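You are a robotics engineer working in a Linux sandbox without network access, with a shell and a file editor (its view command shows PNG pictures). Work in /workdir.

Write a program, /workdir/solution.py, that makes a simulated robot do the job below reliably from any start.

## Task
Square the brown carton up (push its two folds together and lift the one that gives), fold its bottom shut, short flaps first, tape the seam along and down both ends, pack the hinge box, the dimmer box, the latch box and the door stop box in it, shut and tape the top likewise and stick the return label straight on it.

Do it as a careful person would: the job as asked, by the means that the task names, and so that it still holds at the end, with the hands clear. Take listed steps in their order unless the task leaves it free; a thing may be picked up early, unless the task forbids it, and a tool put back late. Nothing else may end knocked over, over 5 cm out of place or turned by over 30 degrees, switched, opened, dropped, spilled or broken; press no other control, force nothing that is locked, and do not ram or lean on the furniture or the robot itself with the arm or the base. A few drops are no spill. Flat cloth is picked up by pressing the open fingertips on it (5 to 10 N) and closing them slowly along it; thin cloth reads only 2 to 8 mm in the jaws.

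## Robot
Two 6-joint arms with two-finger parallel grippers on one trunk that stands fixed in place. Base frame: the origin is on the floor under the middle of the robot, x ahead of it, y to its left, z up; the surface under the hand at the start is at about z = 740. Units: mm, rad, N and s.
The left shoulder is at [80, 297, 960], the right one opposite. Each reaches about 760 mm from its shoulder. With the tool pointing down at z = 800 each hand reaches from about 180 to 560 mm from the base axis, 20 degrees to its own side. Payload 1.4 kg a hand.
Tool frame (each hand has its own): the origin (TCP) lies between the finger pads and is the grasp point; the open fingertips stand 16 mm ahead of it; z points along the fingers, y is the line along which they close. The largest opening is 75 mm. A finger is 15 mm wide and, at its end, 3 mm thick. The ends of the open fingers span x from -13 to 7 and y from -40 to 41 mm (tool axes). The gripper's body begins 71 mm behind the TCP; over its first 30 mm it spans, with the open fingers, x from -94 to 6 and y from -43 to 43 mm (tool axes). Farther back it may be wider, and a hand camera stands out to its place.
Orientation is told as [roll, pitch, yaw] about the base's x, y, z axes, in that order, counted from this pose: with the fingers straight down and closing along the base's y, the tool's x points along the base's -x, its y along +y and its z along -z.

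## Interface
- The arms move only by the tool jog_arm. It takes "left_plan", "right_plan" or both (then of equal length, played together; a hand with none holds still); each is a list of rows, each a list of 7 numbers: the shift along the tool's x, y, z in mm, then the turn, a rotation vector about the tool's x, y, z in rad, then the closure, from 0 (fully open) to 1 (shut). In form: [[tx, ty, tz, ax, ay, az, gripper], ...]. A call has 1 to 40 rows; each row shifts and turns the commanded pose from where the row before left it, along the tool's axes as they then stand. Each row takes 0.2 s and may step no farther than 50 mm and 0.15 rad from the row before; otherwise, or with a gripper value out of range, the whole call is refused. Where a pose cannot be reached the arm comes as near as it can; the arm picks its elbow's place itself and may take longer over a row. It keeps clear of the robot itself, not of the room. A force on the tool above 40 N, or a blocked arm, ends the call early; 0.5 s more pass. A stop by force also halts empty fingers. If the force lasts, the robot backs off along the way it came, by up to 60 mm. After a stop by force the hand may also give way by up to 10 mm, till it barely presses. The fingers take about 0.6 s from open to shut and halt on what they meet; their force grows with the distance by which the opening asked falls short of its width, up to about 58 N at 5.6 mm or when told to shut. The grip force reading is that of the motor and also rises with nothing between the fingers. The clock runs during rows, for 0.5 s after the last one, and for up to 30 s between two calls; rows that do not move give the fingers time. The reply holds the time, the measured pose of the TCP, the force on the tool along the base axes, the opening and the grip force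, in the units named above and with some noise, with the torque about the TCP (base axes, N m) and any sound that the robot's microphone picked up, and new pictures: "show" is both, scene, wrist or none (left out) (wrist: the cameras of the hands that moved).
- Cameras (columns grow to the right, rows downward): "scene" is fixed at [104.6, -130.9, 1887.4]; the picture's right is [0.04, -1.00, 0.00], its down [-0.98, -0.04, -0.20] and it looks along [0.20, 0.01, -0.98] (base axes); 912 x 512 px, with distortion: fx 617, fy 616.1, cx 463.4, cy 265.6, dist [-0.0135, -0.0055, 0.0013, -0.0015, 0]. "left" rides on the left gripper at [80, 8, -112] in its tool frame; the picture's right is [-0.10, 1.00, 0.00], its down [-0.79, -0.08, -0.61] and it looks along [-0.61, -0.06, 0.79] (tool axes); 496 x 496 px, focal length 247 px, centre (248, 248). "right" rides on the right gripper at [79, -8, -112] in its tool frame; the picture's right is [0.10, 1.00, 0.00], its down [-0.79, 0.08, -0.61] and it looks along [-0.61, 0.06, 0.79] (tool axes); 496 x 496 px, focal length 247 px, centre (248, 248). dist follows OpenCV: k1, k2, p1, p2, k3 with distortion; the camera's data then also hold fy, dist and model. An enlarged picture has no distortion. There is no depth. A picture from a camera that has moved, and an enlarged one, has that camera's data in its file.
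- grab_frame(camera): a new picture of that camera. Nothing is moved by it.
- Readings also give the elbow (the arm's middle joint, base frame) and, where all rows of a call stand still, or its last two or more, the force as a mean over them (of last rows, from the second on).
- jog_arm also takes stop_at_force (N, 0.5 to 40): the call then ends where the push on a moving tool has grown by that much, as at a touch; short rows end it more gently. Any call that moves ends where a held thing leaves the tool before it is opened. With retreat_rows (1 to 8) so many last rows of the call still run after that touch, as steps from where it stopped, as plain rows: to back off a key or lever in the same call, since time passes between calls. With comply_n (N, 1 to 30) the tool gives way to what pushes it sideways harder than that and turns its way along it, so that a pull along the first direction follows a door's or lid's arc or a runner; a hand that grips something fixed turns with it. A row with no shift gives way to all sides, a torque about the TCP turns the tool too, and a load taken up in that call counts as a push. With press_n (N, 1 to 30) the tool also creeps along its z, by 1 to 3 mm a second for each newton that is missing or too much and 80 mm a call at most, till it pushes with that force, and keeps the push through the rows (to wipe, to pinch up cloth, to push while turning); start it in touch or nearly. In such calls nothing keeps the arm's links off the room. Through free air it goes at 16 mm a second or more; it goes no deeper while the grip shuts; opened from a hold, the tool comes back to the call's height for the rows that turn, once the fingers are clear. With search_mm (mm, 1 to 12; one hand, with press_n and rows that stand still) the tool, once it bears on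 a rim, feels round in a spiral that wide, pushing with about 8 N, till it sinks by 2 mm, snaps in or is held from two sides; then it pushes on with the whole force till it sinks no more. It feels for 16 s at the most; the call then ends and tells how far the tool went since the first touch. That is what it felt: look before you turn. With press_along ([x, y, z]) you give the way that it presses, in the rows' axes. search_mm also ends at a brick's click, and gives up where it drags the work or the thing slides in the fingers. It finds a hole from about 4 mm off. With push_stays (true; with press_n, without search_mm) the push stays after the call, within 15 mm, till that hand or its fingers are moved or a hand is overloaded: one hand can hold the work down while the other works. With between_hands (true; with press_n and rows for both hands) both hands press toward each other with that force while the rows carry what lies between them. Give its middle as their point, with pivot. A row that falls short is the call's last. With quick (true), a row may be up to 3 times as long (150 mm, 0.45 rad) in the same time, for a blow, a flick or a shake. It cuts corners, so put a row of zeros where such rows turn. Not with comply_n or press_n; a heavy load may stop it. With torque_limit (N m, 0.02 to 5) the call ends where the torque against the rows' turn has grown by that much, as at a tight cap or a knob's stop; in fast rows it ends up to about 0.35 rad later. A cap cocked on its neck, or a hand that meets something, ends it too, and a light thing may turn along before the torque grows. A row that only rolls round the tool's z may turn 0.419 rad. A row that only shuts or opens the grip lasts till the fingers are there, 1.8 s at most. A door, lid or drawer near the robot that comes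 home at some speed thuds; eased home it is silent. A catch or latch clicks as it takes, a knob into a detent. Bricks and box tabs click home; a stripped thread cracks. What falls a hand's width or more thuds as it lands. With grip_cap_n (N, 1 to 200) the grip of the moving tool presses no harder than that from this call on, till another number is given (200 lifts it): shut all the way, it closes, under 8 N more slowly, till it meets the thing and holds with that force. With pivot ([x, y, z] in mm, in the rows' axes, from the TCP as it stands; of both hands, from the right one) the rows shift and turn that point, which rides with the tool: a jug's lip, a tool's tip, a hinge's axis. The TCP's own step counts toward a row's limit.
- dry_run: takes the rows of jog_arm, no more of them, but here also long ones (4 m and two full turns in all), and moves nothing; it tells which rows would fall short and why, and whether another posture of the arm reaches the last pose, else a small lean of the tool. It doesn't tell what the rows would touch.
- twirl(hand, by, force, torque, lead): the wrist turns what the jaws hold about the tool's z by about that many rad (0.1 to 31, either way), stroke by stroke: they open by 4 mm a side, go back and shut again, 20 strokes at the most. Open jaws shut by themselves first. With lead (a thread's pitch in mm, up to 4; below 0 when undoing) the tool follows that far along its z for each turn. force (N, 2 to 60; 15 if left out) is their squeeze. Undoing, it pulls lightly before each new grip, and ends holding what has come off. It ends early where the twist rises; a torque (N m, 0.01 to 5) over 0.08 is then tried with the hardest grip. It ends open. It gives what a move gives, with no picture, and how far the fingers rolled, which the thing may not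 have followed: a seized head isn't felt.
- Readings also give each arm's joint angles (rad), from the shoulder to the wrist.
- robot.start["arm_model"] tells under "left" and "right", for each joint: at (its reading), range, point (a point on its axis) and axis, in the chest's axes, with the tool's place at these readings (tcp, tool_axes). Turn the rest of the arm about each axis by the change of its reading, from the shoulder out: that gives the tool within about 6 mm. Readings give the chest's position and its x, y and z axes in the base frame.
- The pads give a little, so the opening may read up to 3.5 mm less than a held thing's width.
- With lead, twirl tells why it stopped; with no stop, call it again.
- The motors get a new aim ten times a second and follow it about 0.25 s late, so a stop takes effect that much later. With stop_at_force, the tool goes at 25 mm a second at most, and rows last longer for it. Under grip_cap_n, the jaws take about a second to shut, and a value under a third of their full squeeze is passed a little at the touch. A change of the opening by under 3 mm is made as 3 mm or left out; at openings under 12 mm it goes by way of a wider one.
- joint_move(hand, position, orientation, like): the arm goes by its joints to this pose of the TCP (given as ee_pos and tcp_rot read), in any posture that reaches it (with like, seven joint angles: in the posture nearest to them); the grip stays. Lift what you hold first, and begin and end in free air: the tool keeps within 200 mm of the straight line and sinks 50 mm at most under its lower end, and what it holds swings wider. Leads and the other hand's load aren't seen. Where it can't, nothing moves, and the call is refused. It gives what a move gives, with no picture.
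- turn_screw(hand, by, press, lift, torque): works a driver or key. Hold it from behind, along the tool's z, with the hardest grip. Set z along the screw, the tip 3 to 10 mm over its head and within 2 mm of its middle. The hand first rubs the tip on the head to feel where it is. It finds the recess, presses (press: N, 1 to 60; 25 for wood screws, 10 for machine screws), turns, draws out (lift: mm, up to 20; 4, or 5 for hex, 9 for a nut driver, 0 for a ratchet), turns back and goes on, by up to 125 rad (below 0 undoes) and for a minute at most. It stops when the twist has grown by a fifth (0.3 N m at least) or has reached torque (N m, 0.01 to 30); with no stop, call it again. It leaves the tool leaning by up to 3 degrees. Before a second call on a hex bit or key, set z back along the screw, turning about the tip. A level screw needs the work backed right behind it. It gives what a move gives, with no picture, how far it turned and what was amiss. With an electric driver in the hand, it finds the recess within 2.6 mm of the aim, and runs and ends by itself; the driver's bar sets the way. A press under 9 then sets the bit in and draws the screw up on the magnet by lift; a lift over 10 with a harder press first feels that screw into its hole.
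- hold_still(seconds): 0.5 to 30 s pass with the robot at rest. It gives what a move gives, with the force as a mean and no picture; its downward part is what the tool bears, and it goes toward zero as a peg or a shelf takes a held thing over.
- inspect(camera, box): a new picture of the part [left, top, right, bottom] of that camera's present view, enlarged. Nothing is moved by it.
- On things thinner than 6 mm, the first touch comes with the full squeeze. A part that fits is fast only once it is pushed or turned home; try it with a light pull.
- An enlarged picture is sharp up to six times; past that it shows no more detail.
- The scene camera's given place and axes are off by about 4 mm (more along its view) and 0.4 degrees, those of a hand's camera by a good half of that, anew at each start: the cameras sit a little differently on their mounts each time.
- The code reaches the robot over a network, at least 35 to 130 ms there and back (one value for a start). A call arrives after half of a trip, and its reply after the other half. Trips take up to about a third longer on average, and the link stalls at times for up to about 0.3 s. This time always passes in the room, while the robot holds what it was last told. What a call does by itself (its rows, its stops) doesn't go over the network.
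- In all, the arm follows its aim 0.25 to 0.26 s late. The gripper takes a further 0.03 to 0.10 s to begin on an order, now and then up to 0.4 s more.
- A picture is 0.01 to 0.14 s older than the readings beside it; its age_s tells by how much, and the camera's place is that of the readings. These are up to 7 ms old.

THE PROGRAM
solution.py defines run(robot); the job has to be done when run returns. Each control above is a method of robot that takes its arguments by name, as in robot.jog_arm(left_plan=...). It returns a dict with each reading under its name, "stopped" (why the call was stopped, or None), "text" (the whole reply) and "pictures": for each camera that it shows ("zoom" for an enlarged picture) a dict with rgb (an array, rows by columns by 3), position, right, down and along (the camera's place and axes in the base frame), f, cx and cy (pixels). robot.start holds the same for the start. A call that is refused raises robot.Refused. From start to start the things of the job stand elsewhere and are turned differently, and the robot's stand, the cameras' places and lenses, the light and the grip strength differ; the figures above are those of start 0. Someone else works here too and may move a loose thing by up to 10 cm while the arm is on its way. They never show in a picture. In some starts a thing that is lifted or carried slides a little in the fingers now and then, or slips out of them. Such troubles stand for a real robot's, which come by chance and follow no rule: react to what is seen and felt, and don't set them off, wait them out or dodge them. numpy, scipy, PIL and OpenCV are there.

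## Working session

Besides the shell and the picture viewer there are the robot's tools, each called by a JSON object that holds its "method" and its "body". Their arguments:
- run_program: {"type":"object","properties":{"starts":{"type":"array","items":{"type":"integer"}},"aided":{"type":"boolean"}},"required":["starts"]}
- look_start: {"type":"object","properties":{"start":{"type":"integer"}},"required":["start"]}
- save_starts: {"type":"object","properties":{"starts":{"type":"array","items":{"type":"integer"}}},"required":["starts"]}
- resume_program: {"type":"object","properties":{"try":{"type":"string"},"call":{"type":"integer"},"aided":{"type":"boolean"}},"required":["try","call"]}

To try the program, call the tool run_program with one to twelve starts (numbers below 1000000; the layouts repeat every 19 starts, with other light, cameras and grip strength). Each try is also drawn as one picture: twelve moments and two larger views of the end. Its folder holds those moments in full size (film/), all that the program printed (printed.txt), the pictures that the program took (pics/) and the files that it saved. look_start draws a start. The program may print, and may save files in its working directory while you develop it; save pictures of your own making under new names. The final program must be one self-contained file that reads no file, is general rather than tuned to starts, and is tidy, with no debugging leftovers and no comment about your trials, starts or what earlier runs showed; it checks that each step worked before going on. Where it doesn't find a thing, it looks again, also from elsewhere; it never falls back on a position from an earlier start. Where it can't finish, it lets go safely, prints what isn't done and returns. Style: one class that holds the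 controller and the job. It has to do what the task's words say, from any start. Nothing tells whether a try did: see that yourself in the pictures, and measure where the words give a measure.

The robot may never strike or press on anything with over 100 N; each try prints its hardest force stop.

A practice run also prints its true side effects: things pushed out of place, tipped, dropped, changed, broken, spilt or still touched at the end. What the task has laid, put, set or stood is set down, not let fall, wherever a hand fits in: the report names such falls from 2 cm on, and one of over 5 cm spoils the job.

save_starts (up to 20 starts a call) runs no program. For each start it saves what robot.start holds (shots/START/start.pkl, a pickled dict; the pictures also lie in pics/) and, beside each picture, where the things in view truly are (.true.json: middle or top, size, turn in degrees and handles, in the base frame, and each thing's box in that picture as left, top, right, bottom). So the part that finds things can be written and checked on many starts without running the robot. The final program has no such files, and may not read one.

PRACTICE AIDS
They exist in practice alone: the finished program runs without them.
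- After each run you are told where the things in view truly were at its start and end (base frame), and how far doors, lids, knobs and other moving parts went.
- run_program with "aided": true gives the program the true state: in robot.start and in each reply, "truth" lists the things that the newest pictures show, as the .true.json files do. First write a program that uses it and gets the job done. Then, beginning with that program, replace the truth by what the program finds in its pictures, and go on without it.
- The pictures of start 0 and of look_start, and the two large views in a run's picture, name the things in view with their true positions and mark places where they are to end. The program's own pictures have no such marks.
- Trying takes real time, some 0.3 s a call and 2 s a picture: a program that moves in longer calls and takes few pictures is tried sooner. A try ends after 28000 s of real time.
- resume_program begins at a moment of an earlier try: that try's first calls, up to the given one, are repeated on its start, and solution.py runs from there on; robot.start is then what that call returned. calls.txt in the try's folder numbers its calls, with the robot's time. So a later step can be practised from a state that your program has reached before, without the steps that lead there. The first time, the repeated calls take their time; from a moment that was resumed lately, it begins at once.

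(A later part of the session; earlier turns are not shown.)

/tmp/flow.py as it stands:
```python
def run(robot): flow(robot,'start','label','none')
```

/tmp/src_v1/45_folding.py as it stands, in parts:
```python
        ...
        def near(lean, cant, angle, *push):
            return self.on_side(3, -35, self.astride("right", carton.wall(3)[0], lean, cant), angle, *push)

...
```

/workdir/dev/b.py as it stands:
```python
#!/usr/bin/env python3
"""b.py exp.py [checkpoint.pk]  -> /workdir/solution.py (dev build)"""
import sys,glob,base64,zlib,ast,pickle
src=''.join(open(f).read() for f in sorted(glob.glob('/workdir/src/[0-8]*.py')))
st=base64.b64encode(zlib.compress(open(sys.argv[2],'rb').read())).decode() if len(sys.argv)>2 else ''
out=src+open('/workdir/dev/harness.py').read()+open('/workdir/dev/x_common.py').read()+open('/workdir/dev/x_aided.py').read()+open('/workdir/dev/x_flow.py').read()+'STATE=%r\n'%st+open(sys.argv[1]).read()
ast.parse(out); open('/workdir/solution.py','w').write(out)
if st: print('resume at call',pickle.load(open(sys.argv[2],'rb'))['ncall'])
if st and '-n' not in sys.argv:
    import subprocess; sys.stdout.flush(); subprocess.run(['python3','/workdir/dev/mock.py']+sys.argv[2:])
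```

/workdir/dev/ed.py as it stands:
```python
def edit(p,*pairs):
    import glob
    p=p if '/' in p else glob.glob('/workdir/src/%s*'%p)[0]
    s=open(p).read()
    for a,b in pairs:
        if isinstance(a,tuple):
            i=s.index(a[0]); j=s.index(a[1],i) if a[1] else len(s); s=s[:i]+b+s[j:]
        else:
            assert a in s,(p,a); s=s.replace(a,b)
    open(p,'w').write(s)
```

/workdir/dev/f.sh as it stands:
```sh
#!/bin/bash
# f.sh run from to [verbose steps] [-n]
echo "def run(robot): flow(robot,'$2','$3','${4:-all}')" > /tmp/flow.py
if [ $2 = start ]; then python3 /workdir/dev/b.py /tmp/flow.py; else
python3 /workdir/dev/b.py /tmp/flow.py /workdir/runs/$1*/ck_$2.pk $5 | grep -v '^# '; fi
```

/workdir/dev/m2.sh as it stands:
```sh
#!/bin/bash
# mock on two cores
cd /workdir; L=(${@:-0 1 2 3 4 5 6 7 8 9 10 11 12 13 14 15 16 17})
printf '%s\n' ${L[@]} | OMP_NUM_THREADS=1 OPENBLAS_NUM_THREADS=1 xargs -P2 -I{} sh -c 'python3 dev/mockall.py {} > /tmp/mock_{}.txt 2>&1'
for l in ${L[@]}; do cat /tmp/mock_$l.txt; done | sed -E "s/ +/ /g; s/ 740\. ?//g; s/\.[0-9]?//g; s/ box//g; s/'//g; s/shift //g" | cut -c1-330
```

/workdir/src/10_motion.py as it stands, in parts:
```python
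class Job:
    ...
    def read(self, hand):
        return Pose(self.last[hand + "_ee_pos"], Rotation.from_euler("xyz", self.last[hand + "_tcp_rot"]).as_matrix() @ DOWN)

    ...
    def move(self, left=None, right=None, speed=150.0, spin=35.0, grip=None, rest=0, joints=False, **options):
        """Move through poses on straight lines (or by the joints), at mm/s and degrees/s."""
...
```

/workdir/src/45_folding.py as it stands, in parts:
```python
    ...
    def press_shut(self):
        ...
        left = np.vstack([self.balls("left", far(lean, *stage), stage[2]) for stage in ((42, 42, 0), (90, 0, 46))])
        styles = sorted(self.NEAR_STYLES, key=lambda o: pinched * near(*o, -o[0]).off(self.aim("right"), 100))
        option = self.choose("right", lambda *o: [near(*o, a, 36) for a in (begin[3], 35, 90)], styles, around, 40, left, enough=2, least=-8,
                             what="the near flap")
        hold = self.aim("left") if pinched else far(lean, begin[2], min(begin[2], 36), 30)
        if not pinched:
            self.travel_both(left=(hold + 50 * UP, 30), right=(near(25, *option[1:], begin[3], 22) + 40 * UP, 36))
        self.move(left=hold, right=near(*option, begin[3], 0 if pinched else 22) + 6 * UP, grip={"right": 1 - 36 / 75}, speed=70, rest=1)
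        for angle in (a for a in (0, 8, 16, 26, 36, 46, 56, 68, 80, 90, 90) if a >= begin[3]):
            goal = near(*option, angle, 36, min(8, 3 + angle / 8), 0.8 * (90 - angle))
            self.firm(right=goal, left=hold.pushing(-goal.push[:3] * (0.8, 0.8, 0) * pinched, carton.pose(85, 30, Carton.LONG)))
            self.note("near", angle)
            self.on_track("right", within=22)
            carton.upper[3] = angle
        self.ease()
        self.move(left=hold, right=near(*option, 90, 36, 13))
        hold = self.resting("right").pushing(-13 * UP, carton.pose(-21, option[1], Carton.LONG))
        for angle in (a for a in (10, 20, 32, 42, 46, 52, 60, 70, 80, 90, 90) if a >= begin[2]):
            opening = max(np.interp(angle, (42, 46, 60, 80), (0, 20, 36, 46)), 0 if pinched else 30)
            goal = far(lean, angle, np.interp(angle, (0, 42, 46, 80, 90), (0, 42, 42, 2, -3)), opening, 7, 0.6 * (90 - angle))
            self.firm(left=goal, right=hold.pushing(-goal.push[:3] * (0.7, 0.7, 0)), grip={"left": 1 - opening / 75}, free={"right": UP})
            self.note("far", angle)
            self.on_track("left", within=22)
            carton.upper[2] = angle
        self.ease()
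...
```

```bash
cd /workdir && cat src/05_space.py src/22_seeing.py
```

```text
class Block:
    """A box-shaped body: the pose of its middle, its size and, if it is to be known by that, its colour."""

    def __init__(self, pose, size, colour=""):
        self.pose, self.size, self.colour = pose, vec(size), colour

    def corners(self):
        return self.pose(vec(list(product((-0.5, 0.5), repeat=3))) * self.size)

    def balls(self, radius=8.0, step=22.0):
        """Balls that fill it."""
        radius = min(radius, self.size.min() / 2)
        grid = product(*[np.linspace(radius - s / 2, s / 2 - radius, int(np.ceil((s - 2 * radius) / step)) + 1) for s in self.size])
        return placed(self.pose, vec([(*point, radius) for point in grid]))


def chain(a, b, count):
    """Balls (x, y, z, radius) in a row."""
    return np.linspace(a, b, count)


FINGER = np.vstack([chain((4, 1.5, 13, 3), (3, 3, -6, 4), 4), chain((-5, 1.5, 13, 3), (-17, 3, -6, 4), 4),
                    chain((1, 5, -16, 6), (-3, 11, -50, 11), 4), chain((-28, 5, -16, 6), (-84, 11, -52, 11), 6),
                    chain((-18, 8, -32, 9), (-44, 11, -50, 11), 2)])
PALM = np.vstack([chain((-80, y, -76, 19), (0, y, -76, 19), 4) for y in (-28, 0, 28)]
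                 + [chain((-44, 0, -108, 31), (-44, 0, -166, 34), 3), chain((0, 0, -122, 9), (66, 0, -122, 9), 5),
                    [(89, 0, -122, 23)]])


def placed(pose, balls):
    return np.c_[pose(balls[:, :3]), balls[:, 3]]


def arm_balls(hand, q, opening, held=None):
    """Balls that cover the fingers, the hand, the arm and what it holds."""
    tool = forward(hand, q)
    finger = FINGER + (0, opening / 2, 0, 0)
    out, up = vec(np.cos(q[0]), -SIDE[hand] * np.sin(q[0]), 0), vec(0, 0, 1)
    fore = q[1] + q[2] - np.pi / 2
    along, over = [(out * np.cos(a) - up * np.sin(a)) for a in (fore + q[3], fore + q[3] - np.pi / 2)]
    shoulder = vec(60, 300 * SIDE[hand], 960) + 20 * out
    elbow = shoulder + 264 * (out * np.sin(q[1]) + up * np.cos(q[1]))
    wrist = tool(-44, 0, -166.25)
    joint = wrist - 74 * along
    return np.vstack([placed(tool, np.vstack([finger, finger * (1, -1, 1, 1), PALM] + ([] if held is None else [held]))),
                      [np.r_[wrist + 50 * over, 42], np.r_[wrist - 40 * along + 35 * over, 32]],
                      chain(np.r_[joint, 42], np.r_[joint - 245 * (out * np.cos(fore) - up * np.sin(fore)), 44], 6),
                      chain(np.r_[elbow, 52], np.r_[0.5 * (elbow + shoulder), 46], 3)])


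def distance(balls, blocks):
    """The least gap between balls and blocks."""
    if not blocks:
        return 999.0
    local = (balls[None, :, :3] - vec([b.pose.p for b in blocks])[:, None]) @ vec([b.pose.R for b in blocks])
    beyond = np.abs(local) - vec([b.size for b in blocks])[:, None] / 2
    return (norm(np.maximum(beyond, 0)) + np.minimum(beyond.max(2), 0) - balls[:, 3]).min()


def ball_distance(a, b):
    return (cdist(a[:, :3], b[:, :3]) - a[:, 3:] - b[:, 3]).min()


def spot_at(x, y, yaw):
    """A place on the table."""
    return Pose((x, y, TABLE), rz(yaw))


def table_grid(xs, ys):
    return np.stack(np.meshgrid(xs, ys, TABLE), -1)[:, :, 0]


class Carton:
    """The carton on a spot of the table, standing with its middle at some height or (without one) lying with its upper
    end toward the robot. It is square at 90 degrees. Its own axes: x across, y along the seam, z toward the upper end.
    Walls and flaps are counted +y, -y (short), +x, -x (long); a flap's angle tells how far it is folded in."""

    WIDTH, LENGTH, BOARD, FLAP, SHORT, LONG = 170.0, 240.0, 3.5, 85.0, 47.0, 50.5
    HALF = vec(WIDTH / 2 + BOARD, LENGTH / 2 + BOARD, LONG + BOARD / 2)
    ON_FLAPS, ON_BOTTOM = LONG + FLAP, HALF[2]

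    def __init__(self, spot, height=None, square=90.0, upper=(0, 0, 0, 0), lower=(0, 0, 0, 0)):
        self.spot, self.height, self.square, self.upper, self.lower = spot, height, square, vec(upper), vec(lower)
        if height is None:
            self.pose = spot @ Pose(vec(0, -self.WIDTH * cos(square), 2 * self.BOARD + self.WIDTH * sin(square)) / 2, ry(-90))
        else:
            self.pose = spot + height * UP

    def moved(self, spot, square=None):
        return Carton(spot, self.height, square or self.square, self.upper, self.lower)

    def sprung(self):
        """The carton when its upper flaps are let go without tape."""
        return Carton(self.spot, self.height, self.square, np.clip(self.upper - (0, 0, 40, 40), 0, 80), self.lower)

    def wall(self, k):
        """The pose of a wall's middle (x outward), its width and half its height."""
        side, board = 1 - 2 * (k % 2), Pose((self.BOARD / 2, 0, 0))
        if k < 2:
            return self.pose @ Pose((0, side * self.LENGTH / 2, 0), rz(self.square - 90 + side * 90)) @ board, self.WIDTH, self.SHORT
        middle = side * self.WIDTH / 2 * vec(sin(self.square), -cos(self.square), 0)
        return self.pose @ Pose(middle, rz(90 - side * 90)) @ board, self.LENGTH, self.LONG

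    def flap(self, k, end=1, angle=None):
        """The pose of a flap's hinge: x out of its outer face, z from the hinge to its edge."""
        wall, _, half = self.wall(k)
        angle = (self.upper if end > 0 else self.lower)[k] if angle is None else angle
        return wall @ Pose((0, 0, end * half), rx(90 - 90 * end) @ ry(-angle))

    def blocks(self):
        """The four walls, the upper flaps and the lower flaps."""
        walls = [self.wall(k) for k in range(4)]
        return ([Block(pose, (self.BOARD, width, 2 * half), "card") for pose, width, half in walls]
                + [Block(self.flap(k, end).ahead(self.FLAP / 2), (self.BOARD, 160 if k < 2 else 240, self.FLAP), "card")
                   for end in (1, -1) for k in range(4)])


class Gun:
    """The tape gun. Its frame lies in the roller: x away from the handle, y to the roll's side, z up when it lies."""

    ROLLER = 12.0
    LYING = Pose((105, -60, 29))  # from the spot under its roll
    FOREHAND = LYING @ Pose((-205, 34, -3), ry(-25) @ DOWN)
    BACKHAND = LYING @ Pose((-184, 34, -3), ry(-15) @ rz(180) @ DOWN)
    BALLS = np.vstack([chain((-280, 34, 0, 16), (-176, 34, 0, 16), 6), chain((0, 0, -16, 13), (0, 0, 16, 13), 3), [(-35, 20, 0, 27)],
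                       [(-107 + 27 * cos(a), 60 + 27 * sin(a), 0, 29) for a in range(0, 360, 60)]])

    @staticmethod
    def blocks(place):
        return [Block(place @ Pose((-230, 34, 0)), (128, 24, 30)), Block(place @ Pose((-26, 14, 0)), (76, 52, 54))] + [
            Block(place @ Pose((-107, 60, 0), rz(turn)), (104, 43, 58)) for turn in (0, 45, 90, 135)]

    @staticmethod
    def parts(place):
        """The handle, the tape on its way to the roller, the roll and its hub, as they look."""
        return [Block(place @ Pose((-229, 34, 0)), (128, 24, 30), "red"), Block(place @ Pose((-34, 39, 0), rz(-62)), (102, 1, 48), "tape")] + [
            Block(place @ Pose((-105, 60, 0), rz(turn)), (across, across * 0.158, height), colour)
            for across, height, colour in ((106, 48, "tape"), (71, 49, "red")) for turn in range(0, 180, 18)]

    @staticmethod
    def upright(tilt):
        """Its axes when it is drawn along +y with the handle leaning ahead."""
        return rx(-tilt) @ vec((0, 0, -1), (0, -1, 0), (-1, 0, 0))


class Shape:
    """How a thing looks, what room it takes and how it is carried, all from its spot on the table. Its patch (colour, height
    and size) gives it away, and it is gripped across its first part."""

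    def __init__(self, looks, patch, yaws, room=None, balls=None, weight=1.5, middle=(0, 0, 15), squeeze=22):
        self.looks, self.patch, self.yaws, self.room = looks, patch, yaws, room or looks
        self.balls = looks[0].balls(14) if balls is None else balls
        self.width, self.weight, self.middle, self.squeeze = looks[0].size[1], weight, middle, squeeze

    def parts(self, spot):
        return [Block(spot @ b.pose, b.size, b.colour) for b in self.looks]

    def blocks(self, spot):
        return [Block(spot @ b.pose, b.size) for b in self.room]


def box_shapes(size, colour):
    """A box lying flat, on its side and on its end."""
    return [Shape([Block(Pose((0, 0, size[c] / 2)), (size[a], size[b], size[c]), colour)], (colour, size[c] / 2, 70), range(0, 180, 36))
            for a, b, c in ((0, 1, 2), (0, 2, 1), (1, 2, 0))]


def leaflet(thickness):
    return [Block(Pose((-67, 0, 0), ry(26.8)) @ Pose((thickness / 2, 0, 148.5)), (thickness, 420, 297), "white")]


BOXES = {"hinge box": box_shapes((95, 52, 28), "blue"), "dimmer box": box_shapes((100, 54, 38), "green"),
         "latch box": box_shapes((90, 45, 32), "red"), "door stop box": box_shapes((85, 50, 34), "yellow")}
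LABEL = Block(Pose((0, 0, 75)), (114, 76, 1), "white")
SHAPES = {"leaflet": [Shape(leaflet(1), ("white", 133, 200), (0, -30, 30), leaflet(40))],
          "gun": [Shape(Gun.parts(Gun.LYING), ("tape", 30, 110), range(0, 360, 45), Gun.blocks(Gun.LYING),
                        placed(Gun.LYING, Gun.BALLS), 3.4, (-20, -15, 29), 200)],
          "label": [Shape([LABEL, Block(Pose((26, 0, 37)), (118, 120, 74))], ("white", 75, 90), (0, -30, 30))], **BOXES,
          "carton": [Shape(Carton(Pose(), None, 2).blocks(), ("card", 5, 220), (0, -30, 30))]}



    # ---- seeing

    def views_of(self, point, radius, cameras=("scene", "left", "right")):
        """Enlarged pictures round a point, from those cameras that have it in view."""
        views = []
        for camera in cameras:
            whole = self.scene if camera == "scene" else self.lens[camera]
            if camera != "scene":
                whole.pose = self.at(camera) @ self.mount[camera]
            middle = whole.project(point)
            if whole.inside(middle, -40):
                half = radius * whole.f[0] / max(radius, (point - whole.pose.p) @ whole.pose.R[:, 2])
                box = np.r_[np.maximum(middle - half, 0), np.minimum(middle + half, whole.size)]
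                views.append(self.look(camera, box if (box[2:] - box[:2]).max() < 0.85 * whole.size[0] else None))
        return views

    def screened(self, views, *without):
        """The views, knowing what the arms and the known things hide in them."""
        for view in views:
            if view.balls is None:
                arms = {h: arm_balls(h, inverse(h, read)[0] + self.offset[h], width) for h, (read, width) in view.hands.items()}
                view.balls = np.vstack([*arms.values(), *[chain(arms[h][-1], (70, 300 * SIDE[h], 940, 55), 4) for h in HANDS]])
            view.grey = self.grey.get(view.name)
        return [view.screen(self.blocks("table", *without)) for view in views]

    def learn_grey(self, views):
        """The colour of the table in each camera."""
        table = table_grid(np.arange(260, 620, 12), np.arange(-460, 500, 12))
        for name in ("scene",) + HANDS:
            found = np.vstack([v.sample(v.sees(table)[0], v.rgb)[v.sees(table)[1]] for v in self.screened(views) if v.name == name])
            self.grey[name] = np.median(found[np.ptp(found, axis=1) < 0.3 * found.max(1)], 0)

    @staticmethod
    def hints(views, colour, height, across, near, within):
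        """Places where the cameras agree on a patch of a colour, at some height and of some size."""
        steps = np.arange(-within, within + 1, 8)
        grid = table_grid(near[0] + steps[abs(steps) < 560], near[1] + steps) + height * UP
        like, count = 0.0, 0.7
        for view in views:
            pixels, seen = view.sees(grid)
            like, count = like + seen * view.sample(pixels, view.likeness(colour)), count + seen
        heat = cv2.GaussianBlur(like / count, (0, 0), across / 28) - 0.7 * cv2.GaussianBlur(like / count, (0, 0), across / 10)
        peaks = heat == cv2.dilate(heat, np.ones((across // 8 | 1,) * 2))
        return grid[peaks][np.argsort(-heat[peaks])[:3], :2]

    def search(self, name, views, near=(400, 0), within=760):
        """Fit a thing to the views, near where it was (within 0) or farther round. It is noted if they bear it out."""
        views, found = self.screened(views, name), []

        def spot(x):
            return spot_at(*x) + 2 * Carton.BOARD * self.in_carton(x) * UP

        for shape in SHAPES[name] if within else [self.shape[name]]:
            if within:
                seeds = [(*place, yaw) for place in self.hints(views, *shape.patch, near, within) for yaw in shape.yaws]
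            else:
                seeds = [(*near[:2], self.spots[name].yaw())]
            found.append((*fit(views, lambda x: shape.parts(spot(x)), seeds, (40, 40, 30), max(30, shape.patch[2] / 3)), shape))
            if found[-1][1] > 0.5:
                break
        x, score, shape = max(found, key=lambda f: f[1])
        self.note("search", name, within, x, score * 100)
        if name in BOXES and name in self.spots:
            x[2] = self.spots[name].yaw() + wrap(x[2] - self.spots[name].yaw(), 180)
        if score > (0.28 if within else 0.36):
            self.put(name, spot(x), shape)
            return True
        return False

    def put(self, name, spot, shape=None):
        self.spots[name], self.shape[name] = spot, shape or self.shape[name]
        if name == "carton":
            self.carton = Carton(spot, None, 2)
        else:
            self.things[name] = self.shape[name].blocks(spot)

    def look_round(self, point, radius):
        """Pictures of a place from several sides, taken with the hands that are free."""
        views, free = [], [h for h in HANDS if self.held[h] is None and not self.aim(h).push.any()]
        for turn in (25, 0):
            for hand in free:
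                self.watch(hand, point, turn)
            views += self.views_of(point, radius)
        return views

    def find(self, name):
        """Look for a thing where it was last seen, then round about, then from elsewhere. Tells how far it has moved."""
        was, radius = self.spots[name], 80 + self.shape[name].patch[2]
        self.need(self.search(name, self.views_of(was.p, radius), was.p, 0) or self.search(name, self.views_of(was.p, radius + 120), was.p, 160)
                  or self.search(name, self.look_round(was.p, 600)), "the %s is not to be seen" % name)
        return self.spots[name].off(was, radius / 3)

    def find_all(self, views):
        self.learn_grey(views)
        for name in SHAPES:
            for y in (0, -300, 300, None):
                if self.search(name, views):
                    break
                self.need(y is not None, "the %s is not to be seen" % name)
                views += self.look_round(vec(450, y, TABLE), 600)
        self.homes = dict(self.spots)
        self.find_table(views)

    def find_table(self, views):
        """The table's outline, as far as things stand on it or it is seen bare to their left."""
        corners = np.vstack([b.corners() for b in self.blocks("table", "trunk")])
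        grid = table_grid(np.arange(corners[:, 0].min() + 40, 660, 10), np.arange(300, corners[:, 1].max() + 110, 10))
        votes = np.zeros(grid.shape[:2])
        for view in self.screened(views):
            pixels, seen = view.sees(grid)
            shade = np.log((view.sample(pixels, cv2.blur(view.rgb, (3, 3))) + 1.0) / view.grey)
            votes += seen * np.where((np.ptp(shade, axis=2) < 0.15) & (abs(shade.mean(2)) < 0.5), 1, -1.5)
        self.table = cv2.convexHull(np.float32(np.vstack([corners, grid[cv2.erode(votes, np.ones((5, 5))) > 0]])[:, :2]))

    def find_carton(self, views=None):
        """Measure where the carton is, how square, and which of the guesses holds. Tells how far it has moved."""
        def measure(guess, ring):
            here = vec(*guess.spot.p[:2], guess.spot.yaw(), guess.square)
            loose = 15 if guess.square > 10 and max(*guess.upper, *guess.lower) < 70 else 0.2
            shifts = 60 * np.arange(-ring, ring + 1)
            seeds = [here + change for change in product(shifts, shifts, (0, -30, 30) if ring == 2 else (0,), (0,))]
            x, score = fit(views, lambda x: guess.moved(spot_at(*x[:3]), x[3]).blocks(), seeds, (40, 40, 20, loose))
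            self.note("carton", ring, x, score * 100)
            return guess.moved(spot_at(*x[:3]), max(x[3], 2)), score - 0.04 * (guess is not was) - 0.08 * (ring == 1)

        was, found = self.carton, []
        for ring, enough in enumerate((0.6, 0.42, 0.4)):
            views = self.screened(self.look_round(was.pose.p, 380) if ring == 2 else views or self.views_of(was.pose.p, 260), "carton")
            found += [measure(guess, ring) for guess in [was] + self.guesses]
            carton, score = max(found, key=lambda f: f[1])
            if score > enough:
                self.put_carton(carton)
                self.guesses = []
                return carton.spot.off(was.spot, 100)
        raise Failed("the carton is not to be seen")

    def see_carton(self):
        """The carton as it is seen with both hands out of the way."""
        if self.seen_at != self.last["time"]:
            for hand in HANDS:
                self.watch(hand, self.carton.pose.p)
            self.find_carton()
            self.seen_at = self.last["time"]
        return self.carton

    def find_held(self, hand):
        """Measure how a thing sits in the hand."""
        name, tool, hold = self.carried[hand], self.at(hand), self.hold[hand]
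        views = self.screened(self.views_of((tool @ hold.inv())(0, 0, 25), 50 + self.shape[name].patch[2]))

        def held(x):
            return hold @ Pose(x[:3], rot(np.radians(x[3:])))

        x, score = fit(views, lambda x: self.shape[name].parts(tool @ held(x).inv()), [(0, 0, 0, 0, pitch, 0) for pitch in (0, -8, 8)],
                       (8, 1.5, 6, 1.5, 8, 1.5), 16)
        self.note("held", x, score * 100)
        self.need(score > 0.25 and self.still_holds(hand), "the %s is not seen in the hand" % name)
        self.carry(hand, name, held(x))
```

```bash
cd /workdir && cat src/25_handling.py src/12_planning.py
```

```text
    # ---- taking things and setting them down

    def carry(self, hand, name, hold):
        """Note what the hand holds, and its pose from the thing's spot."""
        shape = self.shape[name]
        self.hold[hand], self.carried[hand], self.things[name] = hold, name, []
        self.load[hand], self.held[hand] = (shape.weight, hold.inv()(shape.middle)), placed(hold.inv(), shape.balls)

    def unload(self, hand, spot=None):
        name = self.carried[hand]
        self.put(name, spot or self.spots[name])
        self.carried[hand] = self.load[hand] = self.held[hand] = None

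    def still_holds(self, hand):
        return self.carried[hand] and abs(self.width(hand) + 1.5 - self.shape[self.carried[hand]].width) < 5 and self.last[hand + "_grasp_force"] > 4

    def take(self, hand, name, grasp):
        """Grip a thing and lift it. Returns False if it no longer lies where it was seen."""
        shape = self.shape[name]
        above = self.spots[name] @ grasp + 65 * UP, max(55, shape.width + 16)
        self.travel(hand, *above)
        if self.find(name) > 12:
            return False
        self.travel(hand, *above)
        goal = self.spots[name] @ grasp
        goal += self.settle(within=1.5, **{hand: goal + 36 * UP})[hand]
        self.go(hand, goal, speed=50, rest=1)
        self.jaws(hand, 0, rest=6, grip_cap_n=shape.squeeze)
        hold = self.spots[name].inv() @ self.at(hand)
        self.carry(hand, name, hold + (0, grasp.p[1] - hold.p[1], 0))
        self.need(self.still_holds(hand), "the %s was missed" % name)
        self.need(self.go(hand, goal + 60 * UP, speed=60, rest=2) and self.still_holds(hand), "the %s slipped out" % name)
        return True

    def set_down(self, hand, spot=None):
        """Set the held thing down on a spot or else in the carton, and go back up."""
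        def plan():
            places = [spot + up * UP for up in (70, 12, 0)] if spot else self.way_in()
            return places[-1], [place @ self.hold[hand] for place in places]

        name = self.carried[hand]
        self.travel(hand, plan()[1][0], speed=170)
        self.find_held(hand)
        place, poses = plan()
        trim = self.settle(within=2, **{hand: poses[0]})[hand]
        for pose in poses[1:-1]:
            self.need(self.go(hand, pose + trim, speed=80, rest=1), "the %s slipped out" % name)
            self.note("down", self.at(hand).p - pose.p)
            self.on_track(hand, within=16)
            trim += np.clip(0.7 * (pose.p - self.at(hand).p), -4, 4)
        self.go(hand, poses[-1] + trim, speed=40)
        self.load[hand] = None
        self.go(hand, poses[-1] + trim * (1, 1, 0) - 3 * UP, rest=2)
        self.note("put", self.at(hand).p - poses[-1].p)
        self.need(spot or self.at(hand).p[2] < poses[-1].p[2] + 10, "the %s landed on something" % name)
        self.unload(hand, place)
        self.jaws(hand, max(45, self.shape[name].width + 7), grip_cap_n=200)
        self.go(hand, poses[-2::-1], speed=90)

    def back_off(self, *hands):
        """Stop pushing and draw the hands up. What they still carry is put back, and what they have lost is looked for."""
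        lost = [h for h in hands if self.carried[h] and not self.still_holds(h)]
        names = [self.carried[h] for h in lost]
        for hand in lost:
            self.unload(hand)
        self.ease(*hands)
        self.point.update({h: vec(0, 0, 16) for h in hands})
        self.move(**{h: self.at(h) for h in hands}, rest=3,
                  grip={h: min(self.grip[h], 0.6) for h in hands if not self.carried[h] and self.width(h) > 1})
        for hand in hands:
            tip = self.aim(hand)(0, 0, 16)
            rise = max(60, TABLE + 225 - tip[2]) if self.in_carton(tip) else 60
            self.go(hand, [self.raised(hand, rise * t) for t in (1 / 3, 2 / 3, 1)], speed=80)
        for hand in hands:
            if self.carried[hand]:
                self.set_down(hand, self.spots[self.carried[hand]])
        for name in names:
            self.find(name)

    def repeat(self, step, done, what, hands=HANDS, tries=5):
        """Take a step till its result is there. After a mishap the hands back off first."""
        mishap = False
        for attempt in range(tries + 1):
            try:
                if mishap:
                    self.back_off(*hands)
                mishap = False
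                if done():
                    return
                if attempt < tries:
                    step()
            except Failed as trouble:
                print("While %s, %s." % (what, trouble))
                mishap = True
        raise Failed("%s did not succeed" % what)
    # ---- keeping clear of things

    def blocks(self, *without):
        found = {"table": [Block(Pose((0, 0, TABLE - 50)), (4000, 4000, 100))],
                 "trunk": [Block(Pose((-20, 0, 885)), (360, 820, 30)), Block(Pose((-50, 0, 1400)), (70, 70, 1000))],
                 "carton": self.carton.blocks() if self.carton else [], **self.things}
        return [block for name, blocks in found.items() if name not in without for block in blocks]

    def balls(self, hand, pose=None, opening=None):
        q = pose if isinstance(pose, np.ndarray) else inverse(hand, pose or self.aim(hand))[0]
        if opening is None:
            opening = max(self.width(hand), 75 * (1 - self.grip[hand]))
        return arm_balls(hand, q, opening, self.held[hand])

    def rate(self, hand, way, blocks, opening=None, other=None, touching=0, enough=15.0, beat=-999.0):
        """The least of joint room (degrees) and clearance (mm) along a way. Blocks may be given pose by pose."""
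        worst = enough
        for pose in way:
            worst = min(worst, self.room(hand, pose))
            if worst <= beat:
                return worst
        for i, pose in enumerate(way):
            balls = self.balls(hand, pose, opening)
            if touching:
                balls = balls[norm(balls[:, :3] - pose(0, 0, 16)) > touching]
            worst = min(worst, distance(balls, blocks[i] if isinstance(blocks[0], list) else blocks),
                        999 if other is None else ball_distance(balls, other) - 18)
            if worst <= beat:
                break
        return worst

    def choose(self, hand, make, options, blocks, opening=None, other=None, touching=0, enough=15.0, least=0.0, what="the work"):
        """The first of the options whose way is rated high enough, or else the best."""
        option, rating = self.best(options, lambda o, beat: self.rate(hand, make(*o), blocks, opening, other, touching, enough, beat), enough)
        self.need(rating >= least, "the %s hand has no room for %s" % (hand, what))
        return option

    def raised(self, hand, up):
        """The hand's pose with the fingertips higher up, pitched outward as far as the reach asks."""
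        pose = self.aim(hand)
        across = unit(np.cross(pose.p - (60, 300 * SIDE[hand], 0), UP))
        poses = (tip_at(pose(0, 0, 16) + up * UP, rot(across * np.radians(pitch)) @ pose.R) for pitch in range(0, 46, 3))
        return self.best(poses, lambda p, _: self.room(hand, p), 5)[0]

    def route(self, hand, goal, blocks, opening=None):
        """Joint angles to pass through on a free way to the goal (two random trees, then short cuts)."""
        other = self.balls(OTHER[hand])
        ends = [inverse(hand, pose)[0] for pose in (self.aim(hand), goal)]
        low, high = LIMITS[:, 0] + self.offset[hand] + 0.04, LIMITS[:, 1] + self.offset[hand] - 0.04

        def gap(balls):
            return min(distance(balls, blocks), ball_distance(balls, other) - 18)

        end_balls = [self.balls(hand, q, opening) for q in ends]
        end_gaps = [gap(balls) - 2 for balls in end_balls]

        def free(a, b):
            t = 0.0
            while t < 1:
                balls = self.balls(hand, a + t * (b - a), opening)
                needed = min([20.0] + [g + 0.1 * norm(balls - e).max() for g, e in zip(end_gaps, end_balls)])
                spare = gap(balls) - needed
                if spare < 0:
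                    return False
                t += (0.8 * spare + 6) / (100 * norm(self.balls(hand, a + (t + 0.01) * (b - a), opening) - balls).max() + 1e-6)
            return True

        if free(*ends):
            return ends[1:]
        random = np.random.default_rng(0)
        trees = [[[q]] for q in ends]
        for attempt in range(1500):
            own, far = trees[attempt % 2], trees[1 - attempt % 2]
            wish = ends[0] + random.uniform(0, 1, 6) * (ends[1] - ends[0]) + random.normal(0, 0.3 + attempt / 2000, 6)
            branch = min(own, key=lambda b: norm(b[-1] - wish))
            step = np.clip(wish, low, high) - branch[-1]
            q = branch[-1] + step * min(1.0, random.uniform(0.1, 0.9) / norm(step))
            if not free(q, branch[-1]):
                continue
            own.append(branch + [q])
            meeting = min(far, key=lambda b: norm(b[-1] - q))
            if free(q, meeting[-1]):
                path = (own[-1] + meeting[::-1])[::1 - 2 * (attempt % 2)]
                for _ in range(40):
                    i, j = sorted(random.choice(len(path) - 1, 2, replace=False))
                    a, b = [path[k] + random.uniform() * (path[k + 1] - path[k]) for k in (i, j)]
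                    if free(a, b):
                        path = path[:i + 1] + [a, b] + path[j + 1:]
                corners = [0]
                while corners[-1] < len(path) - 1:
                    i = corners[-1]
                    corners.append(next(j for j in range(len(path) - 1, i, -1) if j == i + 1 or free(path[i], path[j])))
                return [path[i] for i in corners[1:]]
        raise Failed("no free way for the %s arm" % hand)

    def travel(self, hand, goal, opening=None, blocks=None, speed=220.0):
        """Bring a hand to a pose through free air, around what stands in the way."""
        if goal.off(self.aim(hand), 100) < 0.5 and (opening is None or abs(1 - opening / 75 - self.grip[hand]) < 0.01):
            return
        widest = None if opening is None else max(opening, self.width(hand))
        way = [forward(hand, q) for q in self.route(hand, goal, self.blocks() if blocks is None else blocks, widest)]
        if not self.go(hand, [pose for pose in way for _ in range(2)], joints=True, speed=speed, spin=40,
                       grip=None if opening is None else 1 - opening / 75):
            raise Failed("the %s arm was stopped on its way" % hand)

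    def travel_both(self, **goals):
        """Bring hands to their (pose, opening), in an order in which neither is in the other's way."""
        gaps = {h: ball_distance(self.balls(h, *goals[h]), self.balls(OTHER[h])) for h in goals}
        first = max(goals, key=gaps.get)
        if gaps[first] < 35:
            self.watch(OTHER[first], self.carton.pose.p)
        for hand in sorted(goals, key=gaps.get, reverse=True):
            self.travel(hand, *goals[hand])

    def approach_carton(self, **goals):
        """Bring hands to their (pose, opening) at the carton, and see that it is still where it was. Gives it as seen from there."""
        self.travel_both(**goals)
        was = self.carton
        self.need(self.find_carton() < 14, "the carton was moved")
        seen = self.carton
        self.put_carton(was)
        self.travel_both(**goals)
        return seen

    def watch(self, hand, point, turn=0, facing=None):
        """Take a hand out of the way, with its camera turned to a point: from the side that a wall is facing, or else so
        that the scene camera sees the point too."""
        side, eye = SIDE[hand], self.scene.pose.p
        sight = [Block(Pose(point + t * (eye - point), axes(eye - point, x=(1, 0, 0))), (330 * (1 - t), 330 * (1 - t), 150)) for t in (0.1, 0.25, 0.4, 0.55)]
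        blocks, other = self.blocks(), self.balls(OTHER[hand])

        def pose(height, azimuth, radius, roll):
            wrist = vec(60, 300 * side, height) + rz(side * (azimuth + turn)) @ vec(radius, 0, 0)
            aim = unit(point - wrist)
            return Pose(wrist, pointing(heading(aim), -np.degrees(np.arcsin(aim[2])), side * roll)) @ Pose((44, 0, 166))

        def rating(goal, beat):
            if self.rate(hand, [goal], blocks, 75, other, enough=40, beat=5) <= 5 or distance(self.balls(hand, goal, 75), blocks) < 30:
                return -900.0
            return distance(self.balls(hand, goal, 75), sight) if facing is None else unit((goal @ self.mount[hand]).p - point) @ facing - 0.45

        places = ((1170, 1110), (5, 25, -15, 50), (250, 320, 200)) if facing is None else ((1100, 1030), (0, 12), (300, 450, 520, 550))
        goal, _ = self.best((pose(*o) for o in product(*places, (0, 45, -45))), rating, 0)
        if norm(goal.p - self.aim(hand).p) > 25:
            self.travel(hand, goal, 75)
```

```bash
cd /workdir && python3 - <<'EOF'
exec(open('/workdir/dev/ed.py').read())
edit('45', ('''        for angle in (a for a in (0, 8, 16, 26, 36, 46, 56, 68, 80, 90, 90) if a >= begin[3]):
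            goal = near(*option, angle, 36, min(8, 3 + angle / 8), 0.8 * (90 - angle))''',
'''        for angle in (a for a in (0, 8, 16, 26, 36, 46, 56, 68, 80, 90, 90) if a >= begin[3]):
            goal = near(*option, angle, 36, min(8, 3 + angle / 8), 0.8 * (90 - angle))'''),
('''        self.move(left=hold, right=near(*option, 90, 36, 13))
''', '''        self.move(left=hold, right=near(*option, 90, 0, 7), grip={"right": 1.0}, speed=60, rest=1)
        self.move(left=hold, right=near(*option, 90, 0, 13))
'''))
EOF
dev/f.sh 0 start label none; dev/m2.sh 15 16 17 | grep -E '!!|rror'
```

```text
 !! room right -2 call 249
```

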